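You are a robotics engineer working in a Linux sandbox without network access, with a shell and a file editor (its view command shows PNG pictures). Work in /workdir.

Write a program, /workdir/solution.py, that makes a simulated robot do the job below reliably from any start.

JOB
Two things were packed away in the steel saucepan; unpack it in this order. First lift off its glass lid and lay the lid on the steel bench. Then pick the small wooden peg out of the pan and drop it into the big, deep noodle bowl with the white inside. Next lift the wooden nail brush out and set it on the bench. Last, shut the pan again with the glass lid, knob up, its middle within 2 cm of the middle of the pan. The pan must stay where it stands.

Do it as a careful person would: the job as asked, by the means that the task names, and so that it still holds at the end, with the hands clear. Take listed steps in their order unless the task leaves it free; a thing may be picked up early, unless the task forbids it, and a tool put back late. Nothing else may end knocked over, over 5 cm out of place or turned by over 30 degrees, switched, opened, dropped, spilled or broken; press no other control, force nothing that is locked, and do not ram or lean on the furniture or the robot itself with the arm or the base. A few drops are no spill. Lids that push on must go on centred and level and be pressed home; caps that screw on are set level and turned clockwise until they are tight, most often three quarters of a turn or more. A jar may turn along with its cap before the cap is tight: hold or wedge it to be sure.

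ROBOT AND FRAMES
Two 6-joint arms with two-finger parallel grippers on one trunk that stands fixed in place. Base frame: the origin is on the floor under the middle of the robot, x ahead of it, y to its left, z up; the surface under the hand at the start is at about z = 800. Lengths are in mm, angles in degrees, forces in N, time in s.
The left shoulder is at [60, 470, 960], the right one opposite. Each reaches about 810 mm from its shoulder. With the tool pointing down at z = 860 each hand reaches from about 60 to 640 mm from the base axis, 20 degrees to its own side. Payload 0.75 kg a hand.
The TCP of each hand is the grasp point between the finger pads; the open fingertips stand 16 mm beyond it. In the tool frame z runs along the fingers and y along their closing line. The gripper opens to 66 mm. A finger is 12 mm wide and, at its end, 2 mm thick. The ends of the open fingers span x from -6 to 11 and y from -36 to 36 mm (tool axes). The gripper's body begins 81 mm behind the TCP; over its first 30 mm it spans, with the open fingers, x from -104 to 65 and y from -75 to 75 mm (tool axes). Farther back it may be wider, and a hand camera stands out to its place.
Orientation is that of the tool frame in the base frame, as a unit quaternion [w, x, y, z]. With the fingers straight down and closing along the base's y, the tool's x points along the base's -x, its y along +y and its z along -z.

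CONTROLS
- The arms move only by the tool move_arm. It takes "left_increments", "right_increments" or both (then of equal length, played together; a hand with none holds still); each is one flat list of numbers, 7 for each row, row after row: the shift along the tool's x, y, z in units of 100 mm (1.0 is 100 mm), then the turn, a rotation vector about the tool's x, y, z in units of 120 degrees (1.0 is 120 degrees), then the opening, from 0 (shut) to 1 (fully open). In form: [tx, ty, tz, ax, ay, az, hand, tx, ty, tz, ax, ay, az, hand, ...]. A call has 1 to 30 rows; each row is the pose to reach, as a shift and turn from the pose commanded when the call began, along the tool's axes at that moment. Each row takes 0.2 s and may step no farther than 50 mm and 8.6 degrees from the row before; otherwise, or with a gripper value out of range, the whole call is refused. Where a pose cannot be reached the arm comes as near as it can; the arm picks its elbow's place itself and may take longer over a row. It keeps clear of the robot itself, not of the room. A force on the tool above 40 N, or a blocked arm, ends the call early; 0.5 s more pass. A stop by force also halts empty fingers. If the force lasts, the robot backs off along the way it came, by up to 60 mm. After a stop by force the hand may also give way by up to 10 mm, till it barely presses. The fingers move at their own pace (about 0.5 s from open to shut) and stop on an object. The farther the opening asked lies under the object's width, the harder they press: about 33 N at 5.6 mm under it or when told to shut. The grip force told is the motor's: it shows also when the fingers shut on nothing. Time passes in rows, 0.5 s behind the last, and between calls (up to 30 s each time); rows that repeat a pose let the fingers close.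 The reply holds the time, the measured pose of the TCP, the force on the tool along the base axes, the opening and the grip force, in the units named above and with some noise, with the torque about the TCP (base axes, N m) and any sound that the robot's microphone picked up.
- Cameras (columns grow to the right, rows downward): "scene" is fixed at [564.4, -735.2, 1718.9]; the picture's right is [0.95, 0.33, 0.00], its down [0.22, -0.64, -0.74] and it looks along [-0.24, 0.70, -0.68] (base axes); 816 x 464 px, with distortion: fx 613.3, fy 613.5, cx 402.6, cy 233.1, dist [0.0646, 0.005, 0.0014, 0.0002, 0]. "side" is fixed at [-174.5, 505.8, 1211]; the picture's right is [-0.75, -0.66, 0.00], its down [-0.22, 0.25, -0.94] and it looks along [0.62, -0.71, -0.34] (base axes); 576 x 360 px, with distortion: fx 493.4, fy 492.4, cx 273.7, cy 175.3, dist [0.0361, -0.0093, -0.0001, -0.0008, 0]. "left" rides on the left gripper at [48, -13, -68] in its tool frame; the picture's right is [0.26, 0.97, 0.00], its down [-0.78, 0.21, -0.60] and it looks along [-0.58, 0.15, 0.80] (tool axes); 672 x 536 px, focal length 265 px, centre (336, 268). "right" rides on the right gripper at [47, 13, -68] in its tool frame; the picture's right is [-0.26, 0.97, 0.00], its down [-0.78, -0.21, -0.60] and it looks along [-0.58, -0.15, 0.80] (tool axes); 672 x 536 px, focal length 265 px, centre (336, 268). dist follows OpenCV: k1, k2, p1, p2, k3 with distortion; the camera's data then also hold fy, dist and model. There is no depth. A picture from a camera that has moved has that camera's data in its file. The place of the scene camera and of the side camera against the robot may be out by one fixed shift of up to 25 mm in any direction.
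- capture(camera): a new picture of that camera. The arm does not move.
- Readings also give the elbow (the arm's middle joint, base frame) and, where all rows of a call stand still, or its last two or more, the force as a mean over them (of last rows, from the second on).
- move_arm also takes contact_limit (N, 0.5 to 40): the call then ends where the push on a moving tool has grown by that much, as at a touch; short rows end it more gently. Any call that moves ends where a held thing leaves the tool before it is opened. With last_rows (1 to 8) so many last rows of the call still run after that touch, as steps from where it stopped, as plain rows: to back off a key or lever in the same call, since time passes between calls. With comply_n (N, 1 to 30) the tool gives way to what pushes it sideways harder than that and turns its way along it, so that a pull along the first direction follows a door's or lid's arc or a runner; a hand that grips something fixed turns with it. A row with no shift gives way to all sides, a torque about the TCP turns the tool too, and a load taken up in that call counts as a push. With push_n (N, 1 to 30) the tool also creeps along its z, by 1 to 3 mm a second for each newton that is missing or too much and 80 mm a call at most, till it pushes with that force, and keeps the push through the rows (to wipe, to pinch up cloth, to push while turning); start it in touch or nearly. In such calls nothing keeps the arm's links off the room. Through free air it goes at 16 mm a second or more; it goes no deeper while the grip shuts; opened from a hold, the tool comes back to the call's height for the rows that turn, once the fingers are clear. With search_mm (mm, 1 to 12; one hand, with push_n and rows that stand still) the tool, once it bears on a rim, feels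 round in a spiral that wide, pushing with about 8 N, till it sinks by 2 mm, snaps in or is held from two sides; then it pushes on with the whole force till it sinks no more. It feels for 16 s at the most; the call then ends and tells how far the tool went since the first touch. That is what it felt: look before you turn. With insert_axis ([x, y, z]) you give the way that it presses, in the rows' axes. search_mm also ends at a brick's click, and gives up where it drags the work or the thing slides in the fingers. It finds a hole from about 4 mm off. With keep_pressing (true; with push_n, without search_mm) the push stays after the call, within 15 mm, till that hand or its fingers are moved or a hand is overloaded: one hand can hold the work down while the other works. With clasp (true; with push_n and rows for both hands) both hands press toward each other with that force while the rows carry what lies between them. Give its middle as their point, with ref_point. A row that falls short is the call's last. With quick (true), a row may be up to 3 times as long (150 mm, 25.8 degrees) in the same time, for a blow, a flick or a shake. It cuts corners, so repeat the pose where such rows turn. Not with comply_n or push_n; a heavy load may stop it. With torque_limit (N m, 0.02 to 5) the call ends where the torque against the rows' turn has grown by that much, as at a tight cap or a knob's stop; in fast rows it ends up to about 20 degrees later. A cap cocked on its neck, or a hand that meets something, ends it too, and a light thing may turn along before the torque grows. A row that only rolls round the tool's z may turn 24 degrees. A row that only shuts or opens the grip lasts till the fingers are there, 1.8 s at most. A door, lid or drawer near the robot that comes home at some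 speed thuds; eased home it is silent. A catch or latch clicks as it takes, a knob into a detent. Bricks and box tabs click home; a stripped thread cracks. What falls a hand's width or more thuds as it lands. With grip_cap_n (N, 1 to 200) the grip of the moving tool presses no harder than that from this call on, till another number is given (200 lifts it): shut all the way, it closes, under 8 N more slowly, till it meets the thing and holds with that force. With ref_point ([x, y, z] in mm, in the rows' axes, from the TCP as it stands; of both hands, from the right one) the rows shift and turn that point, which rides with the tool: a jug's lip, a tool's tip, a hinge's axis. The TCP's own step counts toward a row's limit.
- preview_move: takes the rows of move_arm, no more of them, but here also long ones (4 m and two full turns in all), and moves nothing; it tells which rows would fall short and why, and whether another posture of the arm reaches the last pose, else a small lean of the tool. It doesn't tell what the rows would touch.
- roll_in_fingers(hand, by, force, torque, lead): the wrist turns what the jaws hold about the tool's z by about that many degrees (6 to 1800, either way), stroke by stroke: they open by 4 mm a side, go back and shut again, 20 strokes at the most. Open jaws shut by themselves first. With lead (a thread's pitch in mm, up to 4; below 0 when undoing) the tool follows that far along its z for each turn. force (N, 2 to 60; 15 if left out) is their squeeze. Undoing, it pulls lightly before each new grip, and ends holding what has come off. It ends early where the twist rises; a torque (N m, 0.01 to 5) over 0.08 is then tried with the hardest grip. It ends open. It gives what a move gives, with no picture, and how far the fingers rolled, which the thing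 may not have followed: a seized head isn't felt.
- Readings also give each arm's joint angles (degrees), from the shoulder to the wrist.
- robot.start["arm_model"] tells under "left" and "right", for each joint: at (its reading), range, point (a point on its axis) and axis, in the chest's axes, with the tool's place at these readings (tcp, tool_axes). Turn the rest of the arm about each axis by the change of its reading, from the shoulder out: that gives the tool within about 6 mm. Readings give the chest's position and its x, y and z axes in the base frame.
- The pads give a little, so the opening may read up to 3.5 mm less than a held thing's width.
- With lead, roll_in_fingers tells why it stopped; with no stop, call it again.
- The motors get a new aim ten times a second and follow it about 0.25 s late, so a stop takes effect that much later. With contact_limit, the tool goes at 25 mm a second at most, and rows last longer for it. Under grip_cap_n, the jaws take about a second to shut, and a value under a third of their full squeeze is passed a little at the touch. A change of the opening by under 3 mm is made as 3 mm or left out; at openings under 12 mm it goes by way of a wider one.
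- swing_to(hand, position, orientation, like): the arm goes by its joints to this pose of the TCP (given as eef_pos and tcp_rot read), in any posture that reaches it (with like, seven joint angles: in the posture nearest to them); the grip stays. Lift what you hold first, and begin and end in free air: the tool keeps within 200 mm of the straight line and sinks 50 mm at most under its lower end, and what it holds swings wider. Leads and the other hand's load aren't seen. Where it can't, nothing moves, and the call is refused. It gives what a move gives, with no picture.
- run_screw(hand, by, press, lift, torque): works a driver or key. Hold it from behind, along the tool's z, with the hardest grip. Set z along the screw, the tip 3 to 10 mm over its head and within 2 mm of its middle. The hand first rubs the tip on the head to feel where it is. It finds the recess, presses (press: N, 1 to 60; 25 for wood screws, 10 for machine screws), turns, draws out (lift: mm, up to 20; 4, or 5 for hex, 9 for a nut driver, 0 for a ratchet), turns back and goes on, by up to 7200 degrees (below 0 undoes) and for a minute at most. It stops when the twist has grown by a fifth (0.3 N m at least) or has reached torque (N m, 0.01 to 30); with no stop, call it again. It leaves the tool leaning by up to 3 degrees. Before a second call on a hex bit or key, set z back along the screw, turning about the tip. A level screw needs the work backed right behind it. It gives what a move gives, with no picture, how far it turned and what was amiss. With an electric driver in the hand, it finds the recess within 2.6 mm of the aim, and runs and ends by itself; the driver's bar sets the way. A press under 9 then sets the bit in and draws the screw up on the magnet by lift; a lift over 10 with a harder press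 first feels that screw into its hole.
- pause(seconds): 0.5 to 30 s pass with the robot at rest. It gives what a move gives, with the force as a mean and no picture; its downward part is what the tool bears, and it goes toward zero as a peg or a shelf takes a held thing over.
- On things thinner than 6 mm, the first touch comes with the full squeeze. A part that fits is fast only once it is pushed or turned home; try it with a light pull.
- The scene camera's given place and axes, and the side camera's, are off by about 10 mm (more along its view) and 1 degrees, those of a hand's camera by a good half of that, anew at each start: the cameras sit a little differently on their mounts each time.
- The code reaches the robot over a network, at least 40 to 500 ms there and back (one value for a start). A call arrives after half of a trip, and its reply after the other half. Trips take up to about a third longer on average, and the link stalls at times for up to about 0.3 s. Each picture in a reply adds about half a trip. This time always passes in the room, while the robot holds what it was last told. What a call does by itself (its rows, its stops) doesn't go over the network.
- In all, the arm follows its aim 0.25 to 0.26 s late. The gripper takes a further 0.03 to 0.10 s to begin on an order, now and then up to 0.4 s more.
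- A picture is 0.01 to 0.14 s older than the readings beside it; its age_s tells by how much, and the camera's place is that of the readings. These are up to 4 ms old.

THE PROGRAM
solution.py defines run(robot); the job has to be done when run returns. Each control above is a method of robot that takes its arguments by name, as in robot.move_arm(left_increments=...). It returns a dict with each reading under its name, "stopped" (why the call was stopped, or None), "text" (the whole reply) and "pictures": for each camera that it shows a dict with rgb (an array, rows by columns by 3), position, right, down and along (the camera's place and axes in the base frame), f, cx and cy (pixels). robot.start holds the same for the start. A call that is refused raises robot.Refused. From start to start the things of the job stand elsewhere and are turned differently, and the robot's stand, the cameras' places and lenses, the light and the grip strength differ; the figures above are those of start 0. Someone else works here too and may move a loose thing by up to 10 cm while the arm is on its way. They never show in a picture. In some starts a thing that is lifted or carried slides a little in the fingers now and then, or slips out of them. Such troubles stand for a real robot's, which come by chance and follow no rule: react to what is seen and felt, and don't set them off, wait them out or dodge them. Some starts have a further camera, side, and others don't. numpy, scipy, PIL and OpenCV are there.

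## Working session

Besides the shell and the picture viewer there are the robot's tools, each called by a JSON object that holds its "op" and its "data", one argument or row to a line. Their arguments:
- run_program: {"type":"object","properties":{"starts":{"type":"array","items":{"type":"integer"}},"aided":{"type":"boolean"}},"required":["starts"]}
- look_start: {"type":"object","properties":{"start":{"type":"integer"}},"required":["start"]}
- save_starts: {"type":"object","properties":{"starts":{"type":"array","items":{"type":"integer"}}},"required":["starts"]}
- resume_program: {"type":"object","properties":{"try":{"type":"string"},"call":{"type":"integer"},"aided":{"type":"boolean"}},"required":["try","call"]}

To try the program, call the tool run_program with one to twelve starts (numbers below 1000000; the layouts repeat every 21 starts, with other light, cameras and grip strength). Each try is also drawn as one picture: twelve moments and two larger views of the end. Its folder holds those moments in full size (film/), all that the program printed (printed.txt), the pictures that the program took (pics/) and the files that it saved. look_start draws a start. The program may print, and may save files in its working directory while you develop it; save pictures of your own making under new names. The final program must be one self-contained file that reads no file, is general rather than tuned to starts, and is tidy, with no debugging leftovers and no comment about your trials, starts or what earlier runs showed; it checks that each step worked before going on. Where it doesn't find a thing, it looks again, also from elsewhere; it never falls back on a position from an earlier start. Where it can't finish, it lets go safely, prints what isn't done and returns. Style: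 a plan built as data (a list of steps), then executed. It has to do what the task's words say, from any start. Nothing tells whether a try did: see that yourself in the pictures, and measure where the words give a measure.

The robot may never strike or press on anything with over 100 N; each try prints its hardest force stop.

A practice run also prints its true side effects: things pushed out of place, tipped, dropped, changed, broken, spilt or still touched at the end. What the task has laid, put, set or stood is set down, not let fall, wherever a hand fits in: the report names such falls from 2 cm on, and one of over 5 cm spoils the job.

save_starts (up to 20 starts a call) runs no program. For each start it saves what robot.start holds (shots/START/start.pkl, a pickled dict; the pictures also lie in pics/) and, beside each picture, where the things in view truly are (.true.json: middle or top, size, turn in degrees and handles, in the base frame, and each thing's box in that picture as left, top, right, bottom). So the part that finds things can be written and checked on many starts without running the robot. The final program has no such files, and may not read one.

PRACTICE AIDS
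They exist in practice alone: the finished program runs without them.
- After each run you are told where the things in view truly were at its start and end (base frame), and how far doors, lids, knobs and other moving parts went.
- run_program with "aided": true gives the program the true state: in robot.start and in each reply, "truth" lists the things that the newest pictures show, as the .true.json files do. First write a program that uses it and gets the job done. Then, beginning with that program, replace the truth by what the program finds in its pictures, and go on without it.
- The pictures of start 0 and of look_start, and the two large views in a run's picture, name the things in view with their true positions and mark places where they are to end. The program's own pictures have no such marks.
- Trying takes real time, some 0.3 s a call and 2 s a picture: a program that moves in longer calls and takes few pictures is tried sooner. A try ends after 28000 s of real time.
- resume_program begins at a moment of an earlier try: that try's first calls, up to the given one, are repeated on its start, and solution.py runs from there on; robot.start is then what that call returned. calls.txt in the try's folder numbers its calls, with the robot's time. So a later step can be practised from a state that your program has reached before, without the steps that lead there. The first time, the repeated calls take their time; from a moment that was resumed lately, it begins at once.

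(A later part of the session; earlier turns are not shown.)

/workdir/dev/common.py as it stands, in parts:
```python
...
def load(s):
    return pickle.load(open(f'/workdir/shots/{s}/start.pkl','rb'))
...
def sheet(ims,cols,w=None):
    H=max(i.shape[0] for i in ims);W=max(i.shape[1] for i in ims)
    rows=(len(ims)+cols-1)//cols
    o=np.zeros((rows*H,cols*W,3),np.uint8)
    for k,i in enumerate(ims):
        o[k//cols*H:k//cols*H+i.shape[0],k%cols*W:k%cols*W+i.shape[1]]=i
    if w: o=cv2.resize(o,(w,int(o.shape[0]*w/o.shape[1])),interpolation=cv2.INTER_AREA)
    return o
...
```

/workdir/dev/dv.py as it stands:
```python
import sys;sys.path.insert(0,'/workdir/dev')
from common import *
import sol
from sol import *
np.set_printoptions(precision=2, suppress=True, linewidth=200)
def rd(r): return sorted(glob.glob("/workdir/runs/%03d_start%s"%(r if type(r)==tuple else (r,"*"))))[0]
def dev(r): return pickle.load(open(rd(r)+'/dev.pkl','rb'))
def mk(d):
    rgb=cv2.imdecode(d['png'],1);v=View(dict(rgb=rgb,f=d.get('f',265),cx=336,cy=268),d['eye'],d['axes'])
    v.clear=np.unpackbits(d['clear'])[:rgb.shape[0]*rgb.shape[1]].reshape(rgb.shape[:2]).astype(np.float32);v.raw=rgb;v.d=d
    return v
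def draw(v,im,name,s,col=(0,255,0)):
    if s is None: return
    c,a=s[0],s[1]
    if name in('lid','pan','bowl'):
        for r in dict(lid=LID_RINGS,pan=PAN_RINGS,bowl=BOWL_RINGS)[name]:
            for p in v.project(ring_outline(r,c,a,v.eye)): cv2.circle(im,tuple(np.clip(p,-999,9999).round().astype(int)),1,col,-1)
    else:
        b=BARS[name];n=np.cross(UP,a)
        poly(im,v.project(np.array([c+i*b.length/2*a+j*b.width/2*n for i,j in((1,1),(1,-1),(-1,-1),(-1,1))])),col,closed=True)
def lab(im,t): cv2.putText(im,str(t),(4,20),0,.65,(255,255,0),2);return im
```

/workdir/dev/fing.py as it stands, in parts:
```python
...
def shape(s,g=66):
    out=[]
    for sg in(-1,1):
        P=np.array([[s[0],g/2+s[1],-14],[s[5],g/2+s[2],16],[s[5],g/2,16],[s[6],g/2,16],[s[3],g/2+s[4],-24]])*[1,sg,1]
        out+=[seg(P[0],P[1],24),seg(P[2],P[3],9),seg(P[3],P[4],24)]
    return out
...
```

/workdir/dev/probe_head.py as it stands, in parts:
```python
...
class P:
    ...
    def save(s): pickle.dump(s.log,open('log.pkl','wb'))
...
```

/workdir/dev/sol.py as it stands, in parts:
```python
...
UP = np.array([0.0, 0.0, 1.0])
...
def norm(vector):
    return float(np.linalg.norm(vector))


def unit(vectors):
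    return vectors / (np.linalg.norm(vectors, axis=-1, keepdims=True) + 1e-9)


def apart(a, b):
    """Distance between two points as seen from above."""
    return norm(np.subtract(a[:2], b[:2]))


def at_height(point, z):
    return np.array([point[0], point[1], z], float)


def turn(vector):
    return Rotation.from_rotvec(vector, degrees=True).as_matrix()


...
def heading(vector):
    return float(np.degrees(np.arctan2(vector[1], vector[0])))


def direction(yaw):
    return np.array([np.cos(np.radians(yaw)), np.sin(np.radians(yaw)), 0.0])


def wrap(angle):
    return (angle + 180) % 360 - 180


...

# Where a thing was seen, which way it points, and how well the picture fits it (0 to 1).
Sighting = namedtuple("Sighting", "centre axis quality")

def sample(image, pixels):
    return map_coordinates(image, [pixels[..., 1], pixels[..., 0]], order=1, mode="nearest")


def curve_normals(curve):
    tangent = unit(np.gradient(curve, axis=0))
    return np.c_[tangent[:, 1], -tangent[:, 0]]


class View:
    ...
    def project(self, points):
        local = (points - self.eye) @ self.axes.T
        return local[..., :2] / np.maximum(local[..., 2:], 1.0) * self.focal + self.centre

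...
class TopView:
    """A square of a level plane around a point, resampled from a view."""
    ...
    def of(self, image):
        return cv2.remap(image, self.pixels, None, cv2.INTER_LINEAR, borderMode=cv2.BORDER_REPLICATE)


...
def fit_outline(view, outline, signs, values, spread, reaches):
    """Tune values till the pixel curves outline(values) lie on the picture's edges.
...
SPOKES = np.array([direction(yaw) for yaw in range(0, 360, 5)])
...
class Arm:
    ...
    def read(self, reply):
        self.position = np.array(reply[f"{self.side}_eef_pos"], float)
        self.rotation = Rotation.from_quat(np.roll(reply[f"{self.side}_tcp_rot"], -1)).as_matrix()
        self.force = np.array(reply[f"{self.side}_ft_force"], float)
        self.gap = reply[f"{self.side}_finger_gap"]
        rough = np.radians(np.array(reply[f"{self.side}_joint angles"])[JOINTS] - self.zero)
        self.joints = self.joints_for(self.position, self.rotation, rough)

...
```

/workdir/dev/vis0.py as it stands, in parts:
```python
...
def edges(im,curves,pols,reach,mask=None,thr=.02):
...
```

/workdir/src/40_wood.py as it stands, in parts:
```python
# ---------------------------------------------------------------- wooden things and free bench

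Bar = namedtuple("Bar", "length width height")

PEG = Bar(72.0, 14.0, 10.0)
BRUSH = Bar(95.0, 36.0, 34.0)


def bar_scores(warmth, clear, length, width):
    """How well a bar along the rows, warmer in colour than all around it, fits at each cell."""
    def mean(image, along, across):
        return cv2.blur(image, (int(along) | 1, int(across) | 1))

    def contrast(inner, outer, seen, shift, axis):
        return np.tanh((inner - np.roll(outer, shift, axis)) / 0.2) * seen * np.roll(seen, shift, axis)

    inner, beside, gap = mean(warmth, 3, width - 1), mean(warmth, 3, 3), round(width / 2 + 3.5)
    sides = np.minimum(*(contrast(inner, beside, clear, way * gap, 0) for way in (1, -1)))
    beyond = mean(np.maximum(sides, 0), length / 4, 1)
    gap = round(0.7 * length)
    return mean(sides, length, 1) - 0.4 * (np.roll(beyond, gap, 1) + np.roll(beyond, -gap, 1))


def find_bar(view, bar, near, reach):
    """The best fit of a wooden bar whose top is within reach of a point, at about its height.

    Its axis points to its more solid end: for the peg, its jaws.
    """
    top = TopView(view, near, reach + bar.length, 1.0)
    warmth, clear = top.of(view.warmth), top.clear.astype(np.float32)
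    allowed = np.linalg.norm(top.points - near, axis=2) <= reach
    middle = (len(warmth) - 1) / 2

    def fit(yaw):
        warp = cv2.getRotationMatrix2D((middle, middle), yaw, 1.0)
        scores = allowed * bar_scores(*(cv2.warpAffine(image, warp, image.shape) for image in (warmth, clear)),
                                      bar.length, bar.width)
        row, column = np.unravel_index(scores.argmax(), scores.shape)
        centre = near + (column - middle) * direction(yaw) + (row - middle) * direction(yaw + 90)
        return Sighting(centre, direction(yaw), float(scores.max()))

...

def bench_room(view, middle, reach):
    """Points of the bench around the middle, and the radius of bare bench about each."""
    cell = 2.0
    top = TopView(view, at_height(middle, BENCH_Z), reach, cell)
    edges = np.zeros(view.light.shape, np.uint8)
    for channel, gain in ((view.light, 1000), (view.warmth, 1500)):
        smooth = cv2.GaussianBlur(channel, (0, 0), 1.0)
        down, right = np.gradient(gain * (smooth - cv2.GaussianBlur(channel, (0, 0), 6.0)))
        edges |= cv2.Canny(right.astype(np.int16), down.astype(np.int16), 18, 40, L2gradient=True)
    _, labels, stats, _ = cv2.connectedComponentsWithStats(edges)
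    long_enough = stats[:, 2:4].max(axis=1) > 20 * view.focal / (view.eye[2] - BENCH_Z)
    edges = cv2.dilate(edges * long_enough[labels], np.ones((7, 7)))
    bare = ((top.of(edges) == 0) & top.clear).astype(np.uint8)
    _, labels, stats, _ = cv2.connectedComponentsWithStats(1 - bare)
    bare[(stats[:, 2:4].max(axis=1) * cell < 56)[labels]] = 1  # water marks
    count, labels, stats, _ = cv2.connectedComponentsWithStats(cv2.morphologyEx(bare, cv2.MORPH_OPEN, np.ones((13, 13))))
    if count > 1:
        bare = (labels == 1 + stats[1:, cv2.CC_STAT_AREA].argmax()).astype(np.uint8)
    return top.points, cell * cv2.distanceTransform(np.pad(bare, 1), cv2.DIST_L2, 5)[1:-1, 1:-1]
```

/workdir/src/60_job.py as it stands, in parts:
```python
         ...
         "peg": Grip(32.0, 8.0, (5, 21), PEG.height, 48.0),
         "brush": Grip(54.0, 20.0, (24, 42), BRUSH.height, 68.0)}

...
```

View /workdir/v/a.png

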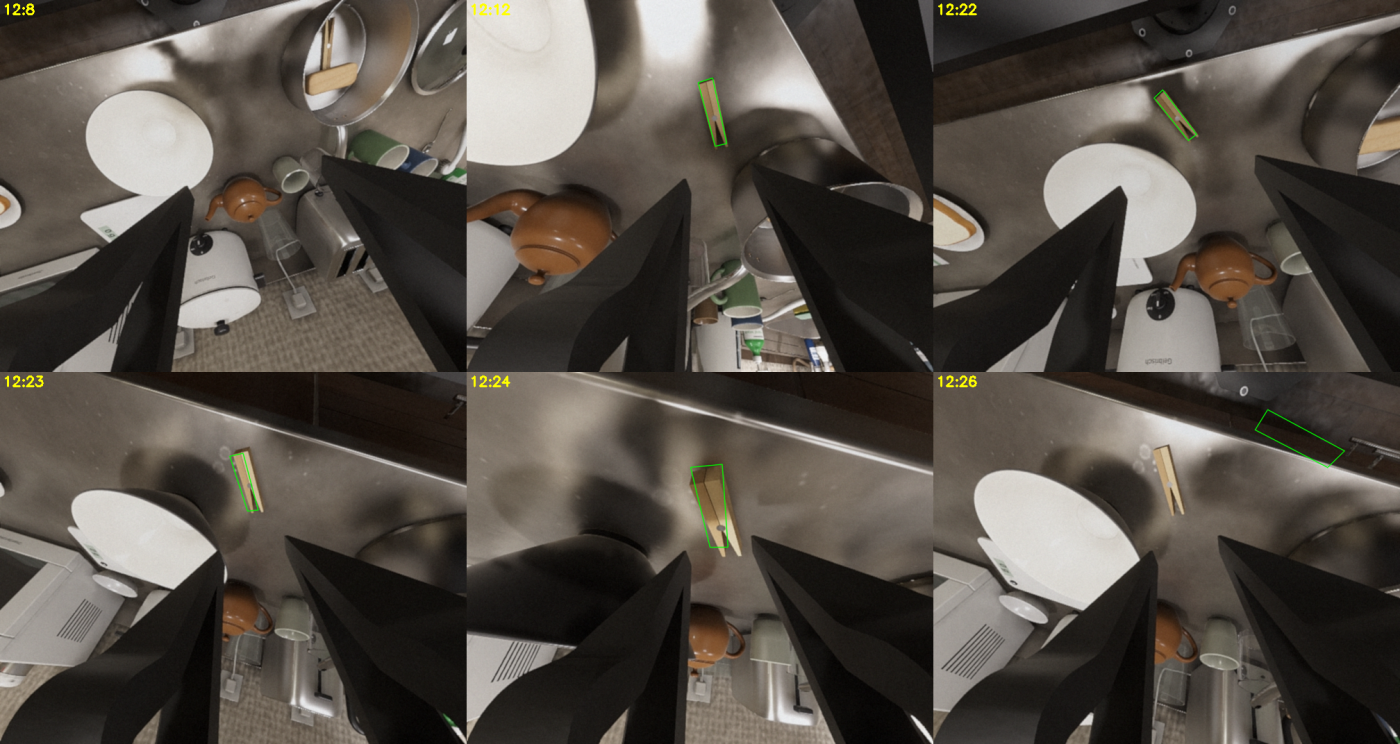

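```bash
cd /workdir && cp -r src src_v1 && python3 - <<'E'
s=open('/workdir/src/40_wood.py').read()
tail=s[s.index('def bench_room'):]
head='''# ---------------------------------------------------------------- wooden things and free bench

# The wood of a thing as it lies: its size, the rounding of its corners and of its edges, and the
# height of its top over what it lies on.
Bar = namedtuple("Bar", "length width thickness corner edge top")

PEG = Bar(72.0, 14.0, 10.0, 1.0, 0.5, 10.0)
BRUSH = Bar(94.0, 35.4, 18.0, 11.0, 3.0, 34.0)
BRUSH_ON_BACK = BRUSH._replace(top=18.0)


def bar_scores(warmth, clear, length, width, blur):
    """How well a bar along the rows, warmer in colour than all around it, fits at each cell."""
    def mean(image, along, across):
        return cv2.blur(image, (int(along) | 1, int(across) | 1))

    def contrast(shift):
        return np.tanh((inner - np.roll(beside, shift, 0)) / 0.2) * clear * np.roll(clear, shift, 0)

    inner, beside, gap = mean(warmth, 3, width - 1), mean(warmth, 3, 3), round(width / 2 + blur)
    sides = np.minimum(contrast(gap), contrast(-gap))
    beyond, gap = mean(np.maximum(sides, 0), length / 4, 1), round(0.7 * length)
    return mean(sides, length, 1) - 0.4 * (np.roll(beyond, gap, 1) + np.roll(beyond, -gap, 1))


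def bar_candidates(view, bar, near, reach, count):
    """The likeliest places of a bar whose top is within reach of a point, at about its height."""
    top = TopView(view, near - bar.thickness / 2 * UP, reach + bar.length, 1.0)
    warmth, clear = top.of(view.warmth), top.clear.astype(np.float32)
    allowed = np.linalg.norm((top.points - near)[..., :2], axis=2) <= reach
    middle, slope = (len(warmth) - 1) / 2, (view.eye - near) / (view.eye - near)[2]
    found = []
    for yaw in range(0, 180, 4):
        warp = cv2.getRotationMatrix2D((middle, middle), yaw, 1.0)
        scores = allowed * bar_scores(*(cv2.warpAffine(image, warp, image.shape) for image in (warmth, clear)),
                                      bar.length, bar.width, 4 + bar.thickness / 2 * abs(slope @ direction(yaw + 90)))
        for row, column in np.argwhere((scores > 0.15) & (scores == cv2.dilate(scores, np.ones((25, 25))))):
            centre = near + (column - middle) * direction(yaw) + (row - middle) * direction(yaw + 90)
            found.append(Sighting(centre, direction(yaw), float(scores[row, column]), bar))
    chosen = []
    for candidate in sorted(found, key=lambda candidate: -candidate.quality):
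        if len(chosen) < count and all(apart(candidate.centre, other.centre) > 20 for other in chosen):
            chosen.append(candidate)
    return chosen


def bar_outline(bar, centre, yaw, eye):
    """Points of a bar's outline as seen from the eye; the centre is that of its top."""
    half = np.array([bar.length, bar.width, 0]) / 2
    corners = half * [[1, 1, 0], [1, -1, 0], [-1, -1, 0], [-1, 1, 0], [1, 1, 0]]
    loop = np.vstack([np.linspace(a, b, round(norm(b - a) / 2.5), endpoint=False) for a, b in zip(corners, corners[1:])])
    inner = half - [bar.corner, bar.corner, 0]
    core, rotation = np.clip(loop, -inner, inner), turn([0, 0, yaw])
    outward = unit(loop - core) @ rotation.T
    points = centre + core @ rotation.T + (bar.corner - bar.edge) * outward
    facing = np.tanh(10 * (outward * unit(eye - points)).sum(axis=1, keepdims=True))
    points -= (bar.thickness / 2 + (bar.thickness / 2 - bar.edge) * facing) * UP
    return points + bar.edge * unit(np.cross(np.cross(UP, outward), eye - points))


def fit_bar(view, candidate):
    """Fit a bar's outline to the edges. The axis points to the more solid end: for the peg, its jaws."""
    bar, yaw = candidate.shape, heading(candidate.axis)
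    scale = view.focal / norm(candidate.centre - view.eye)

    def outline(values):
        return [view.project(bar_outline(bar, candidate.centre + values[:3], yaw + values[3], view.eye))]

    fits = []
    for along in (0, -6, 6, -12, 12):
        values, met = fit_outline(view, outline, [0], [*(along * candidate.axis), 0], (15, 15, 3, 10),
                                  (max(4, round(4 * scale)), 4, 3, 2))
        curve = outline(values)[0]
        step = max(3, 2 * scale) * curve_normals(curve)
        warmer = sample(view.warmth, curve - step) - sample(view.warmth, curve + step) > 0.03
        shown = max(sample(view.clear, curve).sum(), 0.8 * len(curve))
        fits.append(Sighting(candidate.centre + values[:3], direction(yaw + values[3]), (met & warmer).sum() / shown, bar))
    best = max(fits, key=lambda fit: fit.quality)
    half = np.outer(np.linspace(0.15, 0.4, 12) * bar.length, best.axis)
    ahead, behind = (sample(view.warmth, view.project(best.centre + way * half)).mean() for way in (1, -1))
    return best._replace(axis=best.axis if ahead > behind else -best.axis)


def shows_bristles(view, brush):
    face = (brush.centre + np.linspace(-34, 34, 46)[:, None, None] * brush.axis
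            + np.linspace(-9, 9, 13)[:, None] * np.cross(UP, brush.axis))
    light = sample(view.light, view.project(face))
    return np.median(abs(light[:-4] - 2 * light[2:-2] + light[4:])) * norm(brush.centre - view.eye) > 9


'''
open('/workdir/src/40_wood.py','w').write(head+tail)
s=open('/workdir/src/20_pictures.py').read()
s=s.replace('''# Where a thing was seen, which way it points, and how well the picture fits it (0 to 1).
Sighting = namedtuple("Sighting", "centre axis quality")''','''# Where a thing was seen, which way it points, how well the picture fits it (0 to 1), and in what shape.
Sighting = namedtuple("Sighting", "centre axis quality shape", defaults=[None])''')
open('/workdir/src/20_pictures.py','w').write(s)
E
cat src/*.py > dev/sol.py
cat > dev/bars.py <<'E'
import sys;sys.path.insert(0,'/workdir/dev')
from dv import *
nm=sys.argv[2]
for d in sorted(glob.glob('/workdir/runs/'+sys.argv[1])):
    D=pickle.load(open(d+'/dev.pkl','rb'))
    for n,name,near,reach,r,seen in D['spots']:
        if name!=nm: continue
        x=D['views'][n];v=mk(x);T=x['T']
        if nm=='peg':
            t=T['bag peg'];c=np.array(T["bag peg's sprung half"]['pivot'])+[0,0,5]-2*direction(t['yaw']+90);bar=PEG
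        else:
            t=T['nail brush'];bar=BRUSH if t['tilt']<90 else BRUSH_ON_BACK;c=np.array(t['centre'])+[0,0,bar.top-17]
        inb=apart(c,T['noodle bowl']['centre'])<60
        out=[]
        for k in bar_candidates(v,bar,at_height(near,825 if inb else c[2]),reach,4):
            f=fit_bar(v,k);ok=apart(f.centre,c)<28
            out.append((f.quality,('[r%.2f q%.2f %s y%.0f]'%(k.quality,f.quality,(f.centre-c).round().astype(int),wrap(heading(f.axis)-t['yaw']))) if ok else 'x r%.2f q%.2f'%(k.quality,f.quality)))
        print(d[-2:],n,'B' if inb else 'h%d'%round(v.eye[2]-c[2]),*[o[1] for o in sorted(out)[::-1][:2]])
E
python3 dev/bars.py '010*' peg
```

```text
Traceback (most recent call last):
  File "/workdir/dev/bars.py", line 2, in <module>
    from dv import *
  File "/workdir/dev/dv.py", line 3, in <module>
    import sol
  File "/workdir/dev/sol.py", line 586, in <module>
    "peg": Grip(32.0, 8.0, (5, 21), PEG.height, 48.0),
                                    ^^^^^^^^^^
AttributeError: 'Bar' object has no attribute 'height'
```

```bash
cd /workdir && sed -i 's/PEG.height/PEG.top/;s/BRUSH.height/BRUSH.top/' src/60_job.py && cat src/*.py > dev/sol.py && time python3 dev/bars.py '010*' peg
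```

```text
11 7 h228 [r0.80 q0.80 [-11   4   1] y90] [r0.48 q0.47 [-1  3  1] y93]
11 8 h190 [r0.77 q0.84 [-5  4  2] y90] x r0.42 q0.46
11 9 h102 [r0.70 q0.83 [9 4 6] y90] x r0.40 q0.57
11 10 h99 [r0.72 q0.81 [0 7 3] y91] [r0.47 q0.75 [-16   7   4] y91]
11 12 B [r0.82 q0.79 [  5 -19  -1] y87] x r0.41 q0.36
12 7 h240 [r0.76 q0.54 [ 5 10  1] y90] x r0.29 q0.36
12 9 h201 [r0.78 q0.66 [8 8 2] y89] x r0.32 q0.41
12 10 h108 [r0.69 q0.79 [13  4  3] y90] [r0.42 q0.34 [-23   6   1] y86]
12 11 h230 [r0.81 q0.93 [ 6 11  3] y87] [r0.34 q0.40 [-16 -19   0] y-97]
12 12 h190 [r0.78 q0.77 [ 2 12  3] y87] [r0.24 q0.40 [10 21  0] y92]
12 13 h95 [r0.62 q0.75 [-7 12  6] y88] [r0.21 q0.25 [-26  -3   2] y91]
12 14 h199 [r0.68 q0.93 [ 0 11 -1] y86] x r0.41 q0.61
12 15 h173 [r0.52 q0.51 [-1 16  1] y88] [r0.22 q0.39 [11 21  1] y88]
12 16 h69 [r0.64 q0.60 [-7 11 -2] y88] [r0.51 q0.46 [-25   1  -4] y-92]
12 17 h79 [r0.44 q0.47 [-5  9 -2] y88] x r0.22 q0.41
12 18 h90 x r0.72 q0.76 x r0.51 q0.73
12 19 h201 [r0.53 q0.83 [10 11  0] y86] x r0.34 q0.53
12 20 h172 [r0.58 q0.54 [ 2 14 -3] y-93] [r0.21 q0.36 [ 5 16 -1] y-91]
12 21 h71 [r0.65 q0.59 [-6 13  0] y88] x r0.54 q0.40
12 22 h245 [r0.71 q0.94 [ 5 10  2] y88] [r0.51 q0.74 [-6  4  2] y-92]
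12 23 h177 [r0.61 q0.56 [ 3 14 -2] y-92] x r0.16 q0.30
12 24 h69 [r0.65 q0.59 [-7 13  1] y88] [r0.54 q0.31 [-25   5   1] y93]
12 25 h174 [r0.53 q0.47 [-2 16  2] y90] x r0.15 q0.33
12 26 h189 [r0.67 q0.61 [ 4 12 -1] y-93] x r0.56 q0.57
12 27 h197 x r0.26 q0.50 x r0.24 q0.45
12 28 h241 x r0.57 q0.53 x r0.43 q0.44
12 29 h149 x r0.39 q0.54 x r0.65 q0.53
12 30 h70 x r0.38 q0.48 x r0.52 q0.46
12 31 h171 x r0.33 q0.54 x r0.48 q0.49
13 7 h248 [r0.77 q0.79 [ 4 -4  1] y91] [r0.36 q0.59 [18 -4  1] y90]
13 8 h207 [r0.68 q0.57 [ 2 -3  0] y88] x r0.22 q0.50
13 9 h118 [r0.65 q0.67 [-10  -1   3] y90] [r0.29 q0.54 [12 -2  3] y89]
13 11 B [r0.86 q0.76 [4 5 0] y88] [r0.40 q0.47 [ 11 -12   0] y85]
14 7 h236 [r0.73 q0.57 [4 7 1] y87] x r0.31 q0.37
14 9 h198 [r0.69 q0.51 [-6  6  1] y85] x r0.26 q0.39
14 10 h106 [r0.39 q0.67 [0 3 5] y86] [r0.74 q0.61 [-9  3  4] y86]
14 11 h231 [r0.83 q0.96 [ 13 -12   0] y92] [r0.33 q0.57 [23  9  0] y-88]
14 12 h193 [r0.78 q0.57 [ 10 -10   0] y93] x r0.31 q0.23
14 13 h93 [r0.47 q0.79 [ 0 -8  4] y93] x r0.42 q0.62
14 14 h94 [r0.78 q0.70 [ 1 -6  3] y93] [r0.42 q0.63 [7 7 5] y93]
14 16 B [r0.75 q0.90 [ 12 -21  -1] y92] [r0.44 q0.60 [ 24 -13   0] y-87]
t4 15 h235 [r0.73 q0.85 [10 19  1] y85] x r0.26 q0.37
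t4 16 h197 [r0.68 q0.67 [ 3 13  1] y84] [r0.24 q0.50 [-15  15   1] y84]
t4 17 h196 [r0.72 q0.69 [ 4 11  3] y83] [r0.36 q0.63 [22  9  1] y84]
t4 18 h102 [r0.68 q0.66 [-10   3  -4] y81] [r0.37 q0.51 [13  0 -1] y80]
t4 19 h105 [r0.71 q0.66 [-2  3  0] y82] [r0.36 q0.56 [19  0  2] y81]
t4 21 B [r0.82 q0.91 [-8  8 -2] y90] x r0.52 q0.66
t5 7 h235 [r0.76 q0.87 [11 13  1] y89] x r0.33 q0.49
t5 8 h195 [r0.71 q0.49 [ 0 10  1] y86] [r0.35 q0.39 [18  8  1] y89]
t5 9 h102 [r0.64 q0.57 [0 3 2] y86] x r0.35 q0.43
t5 10 h104 [r0.66 q0.63 [9 3 4] y87] x r0.24 q0.44
t5 12 B [r0.91 q0.74 [0 4 0] y-89] [r0.43 q0.40 [  9 -14   0] y96]
t6 7 h243 [r0.76 q0.83 [ -2 -11   1] y89] [r0.36 q0.66 [ 12 -12   1] y89]
t6 9 h204 [r0.70 q0.71 [ -9 -11   1] y90] x r0.31 q0.40
t6 10 h114 [r0.72 q0.44 [-11  -7   2] y89] [r0.37 q0.39 [13 -7  4] y88]
t6 11 h236 [r0.79 q0.93 [-13   4   2] y86] x r0.17 q0.34
t6 12 h196 [r0.77 q0.93 [-11   1   1] y86] [r0.29 q0.54 [-16  -4   1] y83]
t6 13 h102 [r0.82 q0.94 [-3 -5 -1] y84] [r0.37 q0.70 [9 8 0] y-96]
t6 14 h100 [r0.84 q0.89 [-5 -7  3] y84] [r0.40 q0.67 [8 8 3] y-96]
t6 16 B [r0.89 q0.96 [-14  12   0] y89] [r0.45 q0.50 [ 0 28  0] y-86]
t7 7 h239 [r0.79 q0.83 [-6 -1  1] y91] [r0.39 q0.44 [13 -2  1] y87]
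t7 8 h200 [r0.75 q0.79 [0 0 1] y91] x r0.48 q0.50
t7 9 h113 [r0.76 q0.71 [-1  1  5] y92] [r0.36 q0.34 [15  2 -1] y99]
t7 10 h103 [r0.50 q0.77 [12  3  4] y93] x r0.41 q0.46
t7 12 B [r0.86 q0.91 [ 13 -15   0] y85] x r0.56 q0.73
t9 7 h232 [r0.79 q0.80 [-3 -8  1] y94] x r0.39 q0.34
t9 9 h194 x r0.19 q0.54 [r0.72 q0.53 [-9 -6  1] y93]
t9 10 h104 [r0.70 q0.70 [ 5 -1  7] y94] [r0.46 q0.53 [ 9 -1  6] y94]
t9 11 h231 [r0.83 q0.97 [ 5 -9  0] y94] [r0.45 q0.70 [13  1  1] y-86]
t9 12 h196 [r0.79 q0.93 [ 6 -7  0] y94] [r0.47 q0.70 [16  5  1] y-86]
t9 13 h99 [r0.85 q0.86 [ 1 -7  5] y93] [r0.53 q0.66 [13  9  5] y-86]
t9 15 B [r0.74 q0.64 [  4 -10   0] y94] x r0.43 q0.39
real	0m26.019s
user	0m28.920s
sys	0m1.713s
```

```bash
cd /workdir && cat > /tmp/z.py <<'E'
import sys;sys.path.insert(0,'/workdir/dev')
from dv import *
ims=[]
for s,n in((14,14),(6,13),(9,13),(13,9),(6,10),(14,9)):
    x=dev((10,s))['views'][n];v=mk(x);T=x['T'];t=T['bag peg'];c=np.array(T["bag peg's sprung half"]['pivot'])+[0,0,5]
    k=bar_candidates(v,PEG,c,30,1)[0];k=k._replace(axis=k.axis*np.sign(k.axis@direction(t['yaw']+90)))
    a,b=np.meshgrid(np.arange(-350,350)/7,np.arange(-140,140)/7)
    P=k.centre+a[...,None]*k.axis-b[...,None]*np.cross(UP,k.axis)
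    im=cv2.remap(v.raw,v.project(P).astype(np.float32),None,cv2.INTER_CUBIC)
    for i in range(0,700,35):
        for j in range(0,280,35): cv2.circle(im,(i,j),2 if (i,j)==(350,140) else 1,(0,255,255) if i%70==0 and j%70==0 else (0,120,255),-1)
    ims.append(lab(im,'%d:%d'%(s,n)));print((v.eye-k.centre)@turn([0,0,heading(k.axis)]))
print(t,T["bag peg's sprung half"])
save('/workdir/v/a.png',sheet(ims,2,1400))
E
python3 /tmp/z.py
```

```text
[-55.26   9.2   94.39]
[-55.52  17.36 102.09]
[-47.78  16.13  99.28]
[ 65.07  14.3  118.25]
[ 49.58   6.32 114.34]
[ 56.2   12.89 197.74]
{'name': 'bag peg', 'centre': [300.0, 204.0, 813.0], 'size': [7.0, 72.0, 10.0], 'yaw': -90.0, 'tilt': 3, 'foot_top_z': [806.0, 820.0]} {'name': "bag peg's sprung half", 'centre': [305.0, 196.0, 813.0], 'moves': 'turns', 'axis': [0.06, -0.01, -1.0], 'pivot': [302.0, 200.0, 813.0], 'now': -0.0, 'shut_open': [0.0, 15.0]}
```

View /workdir/v/a.png

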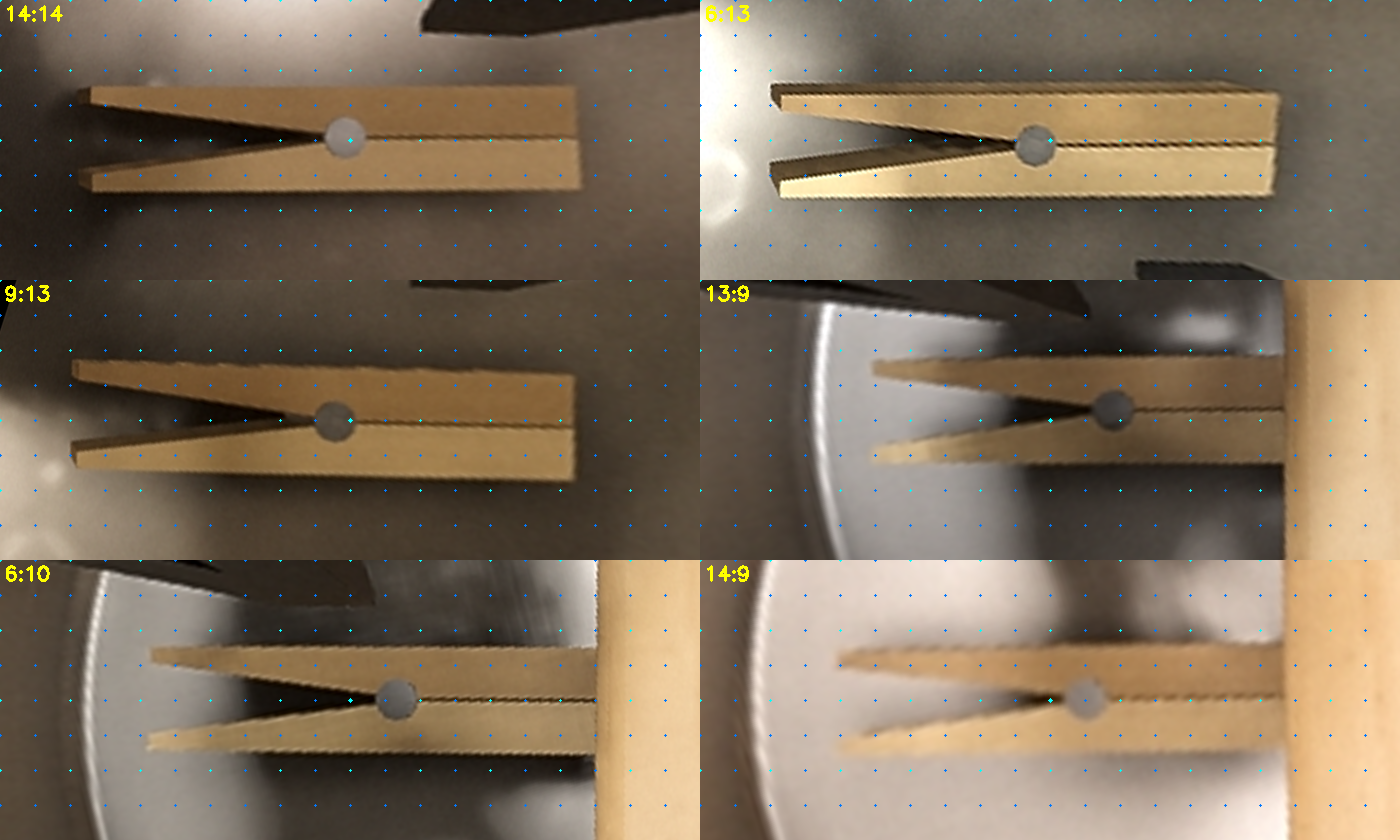

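```bash
cd /workdir && python3 - <<'E'
s=open('/workdir/src/40_wood.py').read()
tail=s[s.index('def bench_room'):]
head='''# ---------------------------------------------------------------- wooden things and free bench

# The size of a thing's wood as it lies, and the height of its top over what it lies on.
Bar = namedtuple("Bar", "length width thickness top")

PEG = Bar(72.0, 14.5, 10.0, 10.0)
BRUSH = Bar(94.0, 35.4, 18.0, 34.0)
BRUSH_ON_BACK = Bar(94.0, 35.4, 18.0, 18.0)
BRUSH_ON_SIDE = Bar(94.0, 18.0, 35.4, 35.4)


def bar_scores(warmth, clear, length, width, fringe):
    """How well a bar along the rows, warmer in colour than all around it, fits at each cell."""
    def mean(image, along, across):
        return cv2.blur(image, (int(along) | 1, int(across) | 1))

    def contrast(shift):
        return np.tanh((inner - np.roll(beside, shift, 0)) / 0.2) * clear * np.roll(clear, shift, 0)

    inner, beside, gap = mean(warmth, 3, width - 1), mean(warmth, 3, 3), round(width / 2 + fringe)
    sides = np.minimum(contrast(gap), contrast(-gap))
    beyond, gap = mean(np.maximum(sides, 0), length / 4, 1), round(0.7 * length)
    return mean(sides, length, 1) - 0.4 * (np.roll(beyond, gap, 1) + np.roll(beyond, -gap, 1))


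def bar_candidates(view, bar, floor, reach, count):
    """The likeliest places of a bar that lies within reach of a point on a floor."""
    top = TopView(view, floor + (bar.top - bar.thickness / 2) * UP, reach + bar.length, 1.0)
    warmth, clear = top.of(view.warmth), top.clear.astype(np.float32)
    allowed = np.linalg.norm((top.points - floor)[..., :2], axis=2) <= reach
    middle, slope = (len(warmth) - 1) / 2, (view.eye - floor) / (view.eye - floor)[2]
    found, chosen = [], []
    for yaw in range(0, 180, 3):
        along, across = direction(yaw), direction(yaw + 90)
        warp = cv2.getRotationMatrix2D((middle, middle), yaw, 1.0)
        scores = allowed * bar_scores(*(cv2.warpAffine(image, warp, image.shape) for image in (warmth, clear)),
                                      bar.length, bar.width, 3 + bar.thickness / 2 * abs(slope @ across))
        for row, column in np.argwhere((scores > 0.2) & (scores == cv2.dilate(scores, np.ones((25, 25))))):
            centre = floor + bar.top * UP + (column - middle) * along + (row - middle) * across
            found.append(Sighting(centre, along, float(scores[row, column]), bar))
    for candidate in sorted(found, key=lambda candidate: -candidate.quality):
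        if len(chosen) < count and all(apart(candidate.centre, other.centre) > 20 for other in chosen):
            chosen.append(candidate)
    return chosen


def patch(bar, along, across):
    """A grid of points on a sighted bar's top."""
    return bar.centre + along[:, None, None] * bar.axis + across[:, None] * np.cross(UP, bar.axis)


def fit_peg(view, peg):
    """Centre a peg on its grey spring, which has wood on both sides and ahead along the axis."""
    def warmth(offsets):
        return sample(view.warmth, view.project(places + offsets[:, None, None])).mean(axis=0)

    places = patch(peg, np.arange(-20, 20.1, 0.5), np.arange(-5, 5.1, 0.5))
    round_it = SPOKES @ turn([0, 0, heading(peg.axis) - 120]).T
    wood = np.min([warmth(5 * round_it[first:first + 16:2]) for first in (0, 16, 32)], axis=0)
    spring = np.tanh((wood - warmth(1.5 * SPOKES[::12])) / 0.2)
    pale = np.median(sample(view.light, view.project(places))) > np.median(view.light) - 0.2
    return peg._replace(centre=places.reshape(-1, 3)[spring.argmax()], quality=pale * (peg.quality + spring.max()) / 2)


def find_peg(view, floor, reach):
    """Fits of the peg, with the axis toward its jaws."""
    return [fit_peg(view, peg._replace(axis=way * peg.axis))
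            for peg in bar_candidates(view, PEG, floor, reach, 4) for way in (1, -1)]


def brush_outline(bar, centre, yaw, eye):
    """Points of the outline of the brush's wood as seen from the eye; the centre is that of its top."""
    half, corner, edge = np.array([bar.length, bar.width, 0]) / 2, 0.31 * bar.width, 3.0
    corners = half * [[1, 1, 0], [1, -1, 0], [-1, -1, 0], [-1, 1, 0], [1, 1, 0]]
    loop = np.vstack([np.linspace(a, b, round(norm(b - a) / 2.5), endpoint=False) for a, b in zip(corners, corners[1:])])
    inner, rotation = half - [corner, corner, 0], turn([0, 0, yaw])
    core = np.clip(loop, -inner, inner)
    outward = unit(loop - core) @ rotation.T
    points = centre + core @ rotation.T + (corner - edge) * outward
    facing = np.tanh(10 * (outward * unit(eye - points)).sum(axis=1, keepdims=True))
    points -= (bar.thickness / 2 + (bar.thickness / 2 - edge) * facing) * UP
    return points + edge * unit(np.cross(np.cross(UP, outward), eye - points))


def shows_bristles(view, brush):
    light = sample(view.light, view.project(patch(brush, np.arange(-34, 34, 1.5), np.arange(-6, 6.1, 1.5))))
    return np.median(abs(light[:-4] - 2 * light[2:-2] + light[4:])) * norm(brush.centre - view.eye) > 9


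def fit_brush(view, brush):
    def outline(values):
        return [view.project(brush_outline(brush.shape, brush.centre + values[:3], yaw + values[3], view.eye))]

    yaw, scale = heading(brush.axis), view.focal / norm(brush.centre - view.eye)
    values, met = fit_outline(view, outline, [0], np.zeros(4), (15, 15, 3, 10), (max(5, round(5 * scale)), 5, 3, 2))
    share = met.sum() / max(sample(view.clear, outline(values)[0]).sum(), 0.7 * len(met))
    fit = brush._replace(centre=brush.centre + values[:3], axis=direction(yaw + values[3]))
    doubt = abs(values[2]) / 50 + 0.2 * (shows_bristles(view, fit) != (brush.shape == BRUSH_ON_BACK))
    return fit._replace(quality=0.7 * share + 0.3 * brush.quality - doubt)


def find_brush(view, floor, reach):
    return [fit_brush(view, brush._replace(centre=brush.centre + along * brush.axis))
            for shape in (BRUSH, BRUSH_ON_BACK, BRUSH_ON_SIDE)
            for brush in bar_candidates(view, shape, floor, reach, 3) for along in (0, -7, 7)]


'''
open('/workdir/src/40_wood.py','w').write(head+tail)
E
cat src/*.py > dev/sol.py
cat > dev/bars.py <<'E'
import sys;sys.path.insert(0,'/workdir/dev')
from dv import *
nm=sys.argv[2]
for d in sorted(glob.glob('/workdir/runs/'+sys.argv[1])):
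    D=pickle.load(open(d+'/dev.pkl','rb'));line=[]
    for n,name,near,reach,r,seen in D['spots']:
        if name!=nm: continue
        x=D['views'][n];v=mk(x);T=x['T']
        if nm=='peg':
            t=T['bag peg'];c=np.array(T["bag peg's sprung half"]['pivot'])+[0,0,5];bar=PEG;yaw=t['yaw']+90
        else:
            t=T['nail brush'];bar=BRUSH if t['tilt']<60 else BRUSH_ON_BACK if t['tilt']>120 else BRUSH_ON_SIDE;c=np.array(t['centre'])+[0,0,bar.top-17];yaw=t['yaw']
        inb=apart(c,T['noodle bowl']['centre'])<60
        F=sorted((find_peg if nm=='peg' else find_brush)(v,at_height(near,815 if inb else c[2]-bar.top),reach),key=lambda f:-f.quality)
        good=[f for f in F if apart(f.centre,c)<28 and f.shape==bar];bad=[f for f in F if not(apart(f.centre,c)<28 and f.shape==bar)]
        s='%d%s:'%(n,'B' if inb else '')
        if good: f=good[0];s+='%.2f(%d,%d,%d;%d)'%(f.quality,*(f.centre-c).round(),wrap(heading(f.axis)-yaw) if nm=='peg' else wrap(2*(heading(f.axis)-yaw))/2)
        if bad: s+='x%.2f'%bad[0].quality+('s' if apart(bad[0].centre,c)<28 else '')
        line.append(s)
    print(d[-7:],*line)
E
time python3 dev/bars.py '010*' peg; time python3 dev/bars.py '010*' brush
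```

```text
start10
start11 7:0.85(-15,3,0;-3)x0.15 8:0.86(-11,4,0;0)x0.24 9:0.83(-2,5,0;0)x0.51 10:0.85(-3,8,0;0)x0.43 12B:0.88(3,-16,-2;-2)x0.32
start12 7:0.81(3,9,0;-180)x0.13 9:0.83(3,8,0;-180)x0.22 10:0.81(1,4,0;-180)x0.25 11:0.82(6,13,0;175)x0.00 12:0.85(3,14,0;178) 13:0.80(-3,15,0;-5)x0.37 14:0.78(1,12,0;-4)x0.28 15:0.48(2,18,0;179)x0.41 16:0.64(-10,16,0;-4)x0.23 17:0.36(-23,6,0;-16)x0.25 18:0.47(-5,12,0;2)x0.00 19:0.58(9,10,0;-1)x0.00 20:0.52(2,17,0;179)x0.29 21:0.62(-10,17,0;-4)x0.30 22:0.79(6,11,0;176)x0.30 23:0.56(2,16,0;-1)x0.32 24:0.62(-10,17,0;-4)x0.29 25:0.48(2,19,0;-1)x0.35 26:0.70(2,13,0;-4)x0.00 27:0.54(-4,10,0;176)x0.11 28:x0.00 29:x0.00 30:x0.26 31:x0.00
start13 7:0.83(1,-4,0;-180)x0.20 8:0.81(0,-3,0;0)x0.20 9:0.81(-2,-1,0;-180)x0.21 11B:0.88(5,3,0;177)x0.30
start14 7:0.78(3,6,0;177)x0.32 9:0.78(0,4,0;-6)x0.22 10:0.84(0,2,0;177)x0.28 11:0.84(12,-12,0;2)x0.29 12:0.87(9,-9,0;2)x0.37 13:0.72(2,-4,0;5) 14:0.88(3,-3,0;-175)x0.34 16B:0.71(1,-27,-1;3)x0.35
_start4 15:0.82(13,19,0;174)x0.22 16:0.79(9,12,0;174) 17:0.82(10,10,0;174)x0.14 18:0.81(2,3,0;171)x0.31 19:0.82(2,2,0;-9)x0.20 21B:0.88(-7,6,-2;0)x0.35
_start5 7:0.85(6,13,0;177)x0.21 8:0.81(5,9,0;0)x0.20 9:0.77(1,3,0;-3)x0.20 10:0.80(2,3,0;-3)x0.16 12B:0.86(3,0,0;-180)x0.60
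_start6 7:0.80(-3,-12,0;-3)x0.17 9:0.82(-7,-11,0;-180)x0.19 10:0.85(-5,-7,0;-180)x0.57 11:0.85(-13,3,0;-6)x0.27 12:0.84(-12,1,0;-3)x0.24 13:0.89(-4,-6,0;-6)x0.27 14:0.88(-3,-6,0;174)x0.27 16B:0.80(-14,13,0;0)x0.48
_start7 7:0.81(-10,-1,0;-180)x0.27 8:0.83(-8,0,0;0)x0.35 9:0.81(-2,1,0;0)x0.33 10:0.72(-2,3,0;-177)x0.34 12B:0.82(12,-14,0;-6)x0.39
_start9 7:0.84(-6,-9,0;-177)x0.20 9:0.83(-8,-6,0;-177)x0.20 10:0.85(-6,-2,0;-174)x0.28 11:0.86(3,-10,0;-176)x0.31 12:0.82(5,-7,0;4)x0.30 13:0.89(3,-5,0;4)x0.48 15B:0.76(4,-9,0;3)x0.22
start10
start11 8:0.68(-10,4,-4;0)x0.44 13:0.93(-14,2,1;0)x0.55s 15:0.92(-10,2,0;0)x0.48s 16:0.84(-3,5,-1;1)x0.51 17:0.87(3,-19,-1;0)x0.51
start12 9:0.67(3,8,-1;-4)x0.46
start13 8:0.87(-1,-2,0;0)x0.47s 12:0.93(2,-4,-1;1)x0.61s 14:0.92(0,-4,0;1)x0.51s 15:0.83(-1,-3,-2;1)x0.43 16:0.95(4,4,0;0)x0.64s
start14 9:0.86(0,2,-1;-3)x0.43 17:0.85(3,4,-1;-2)x0.55s 19:0.86(2,1,-2;-2)x0.53 20:0.87(1,1,0;-2)x0.45 21:0.88(-2,1,1;-2)x0.57s
_start4 16:0.78(9,9,2;-5)x0.49 17:0.72(9,4,0;-5)x0.38 22:0.96(19,11,0;-4)x0.55 24:0.82(15,1,5;-6)x0.61 25:0.80(4,5,-4;-5)x0.49 26:0.84(5,6,-3;-5)x0.48 27:0.90(-14,15,-1;-4)x0.57
_start5 8:0.89(4,7,0;-2)x0.46s 13:0.92(6,14,-2;-1)x0.62s 15:0.94(8,5,-1;-1)x0.50 16:0.91(3,1,-1;-2)x0.46 17:0.93(10,18,2;0)x0.63s 19:0.91(7,11,-1;0)x0.50 20:0.93(5,6,0;-2)x0.48 21:0.92(10,14,-1;-1)x0.59 24:0.93(7,12,-2;-1)x0.52 25:0.81(4,7,0;-1)x0.49 26:0.94(10,14,-1;-1)x0.55 28:0.87(6,12,-2;0)x0.42 29:0.79(3,7,-1;-1)x0.36s 30:0.73(2,7,-3;-1)x0.37 31:0.77(8,9,2;0)x0.47 32:0.83(4,12,-3;0)x0.56 33:0.88(7,11,-1;0)x0.43 34:0.78(4,7,-1;-1)x0.37s 35:0.72(1,8,-3;-1)x0.38 36:0.80(8,10,2;0)x0.52 37:0.83(5,12,-3;0)x0.57 38:0.90(8,17,0;0)x0.55 40:0.88(6,12,-2;0)x0.42 41:0.78(4,7,0;-1)x0.34s 42:0.87(11,13,-2;-1)x0.58 44:0.75(5,16,0;0)x0.46s 45:0.88(12,12,-2;-1)x0.59
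_start6 9:0.85(-6,-11,0;0)x0.43 17:0.93(-3,-13,-1;0)x0.63s 19:0.92(-4,-11,1;0)x0.44s 20:0.89(-3,-8,0;0)x0.38s 21:0.93(8,-3,1;0)x0.54
_start7 8:0.66(-9,5,-1;1)x0.50 13:0.75(-11,0,-2;0)x0.56s 15:0.86(-6,1,-4;2)x0.55s 16:0.84(-3,4,-1;2)x0.35s 17:0.92(-7,-1,-2;1)x0.54s 18:0.90(-3,2,-1;1)x0.51 19:0.90(5,-12,-2;1)x0.52s
_start9 9:0.83(-8,-2,0;4)x0.47 16:0.88(-4,-6,-1;4)x0.52 18:0.92(-5,-6,-1;4)x0.55 19:0.86(-4,-4,0;5)x0.48 20:0.84(-5,-10,0;3)x0.69s 22:0.92(-5,-6,-1;4)x0.53 23:0.88(-3,-4,1;5)x0.43s 24:0.84(7,-3,-1;2)x0.54s
real	0m25.225s
user	0m29.206s
sys	0m2.105s

real	1m16.337s
user	1m27.311s
sys	0m5.591s
```

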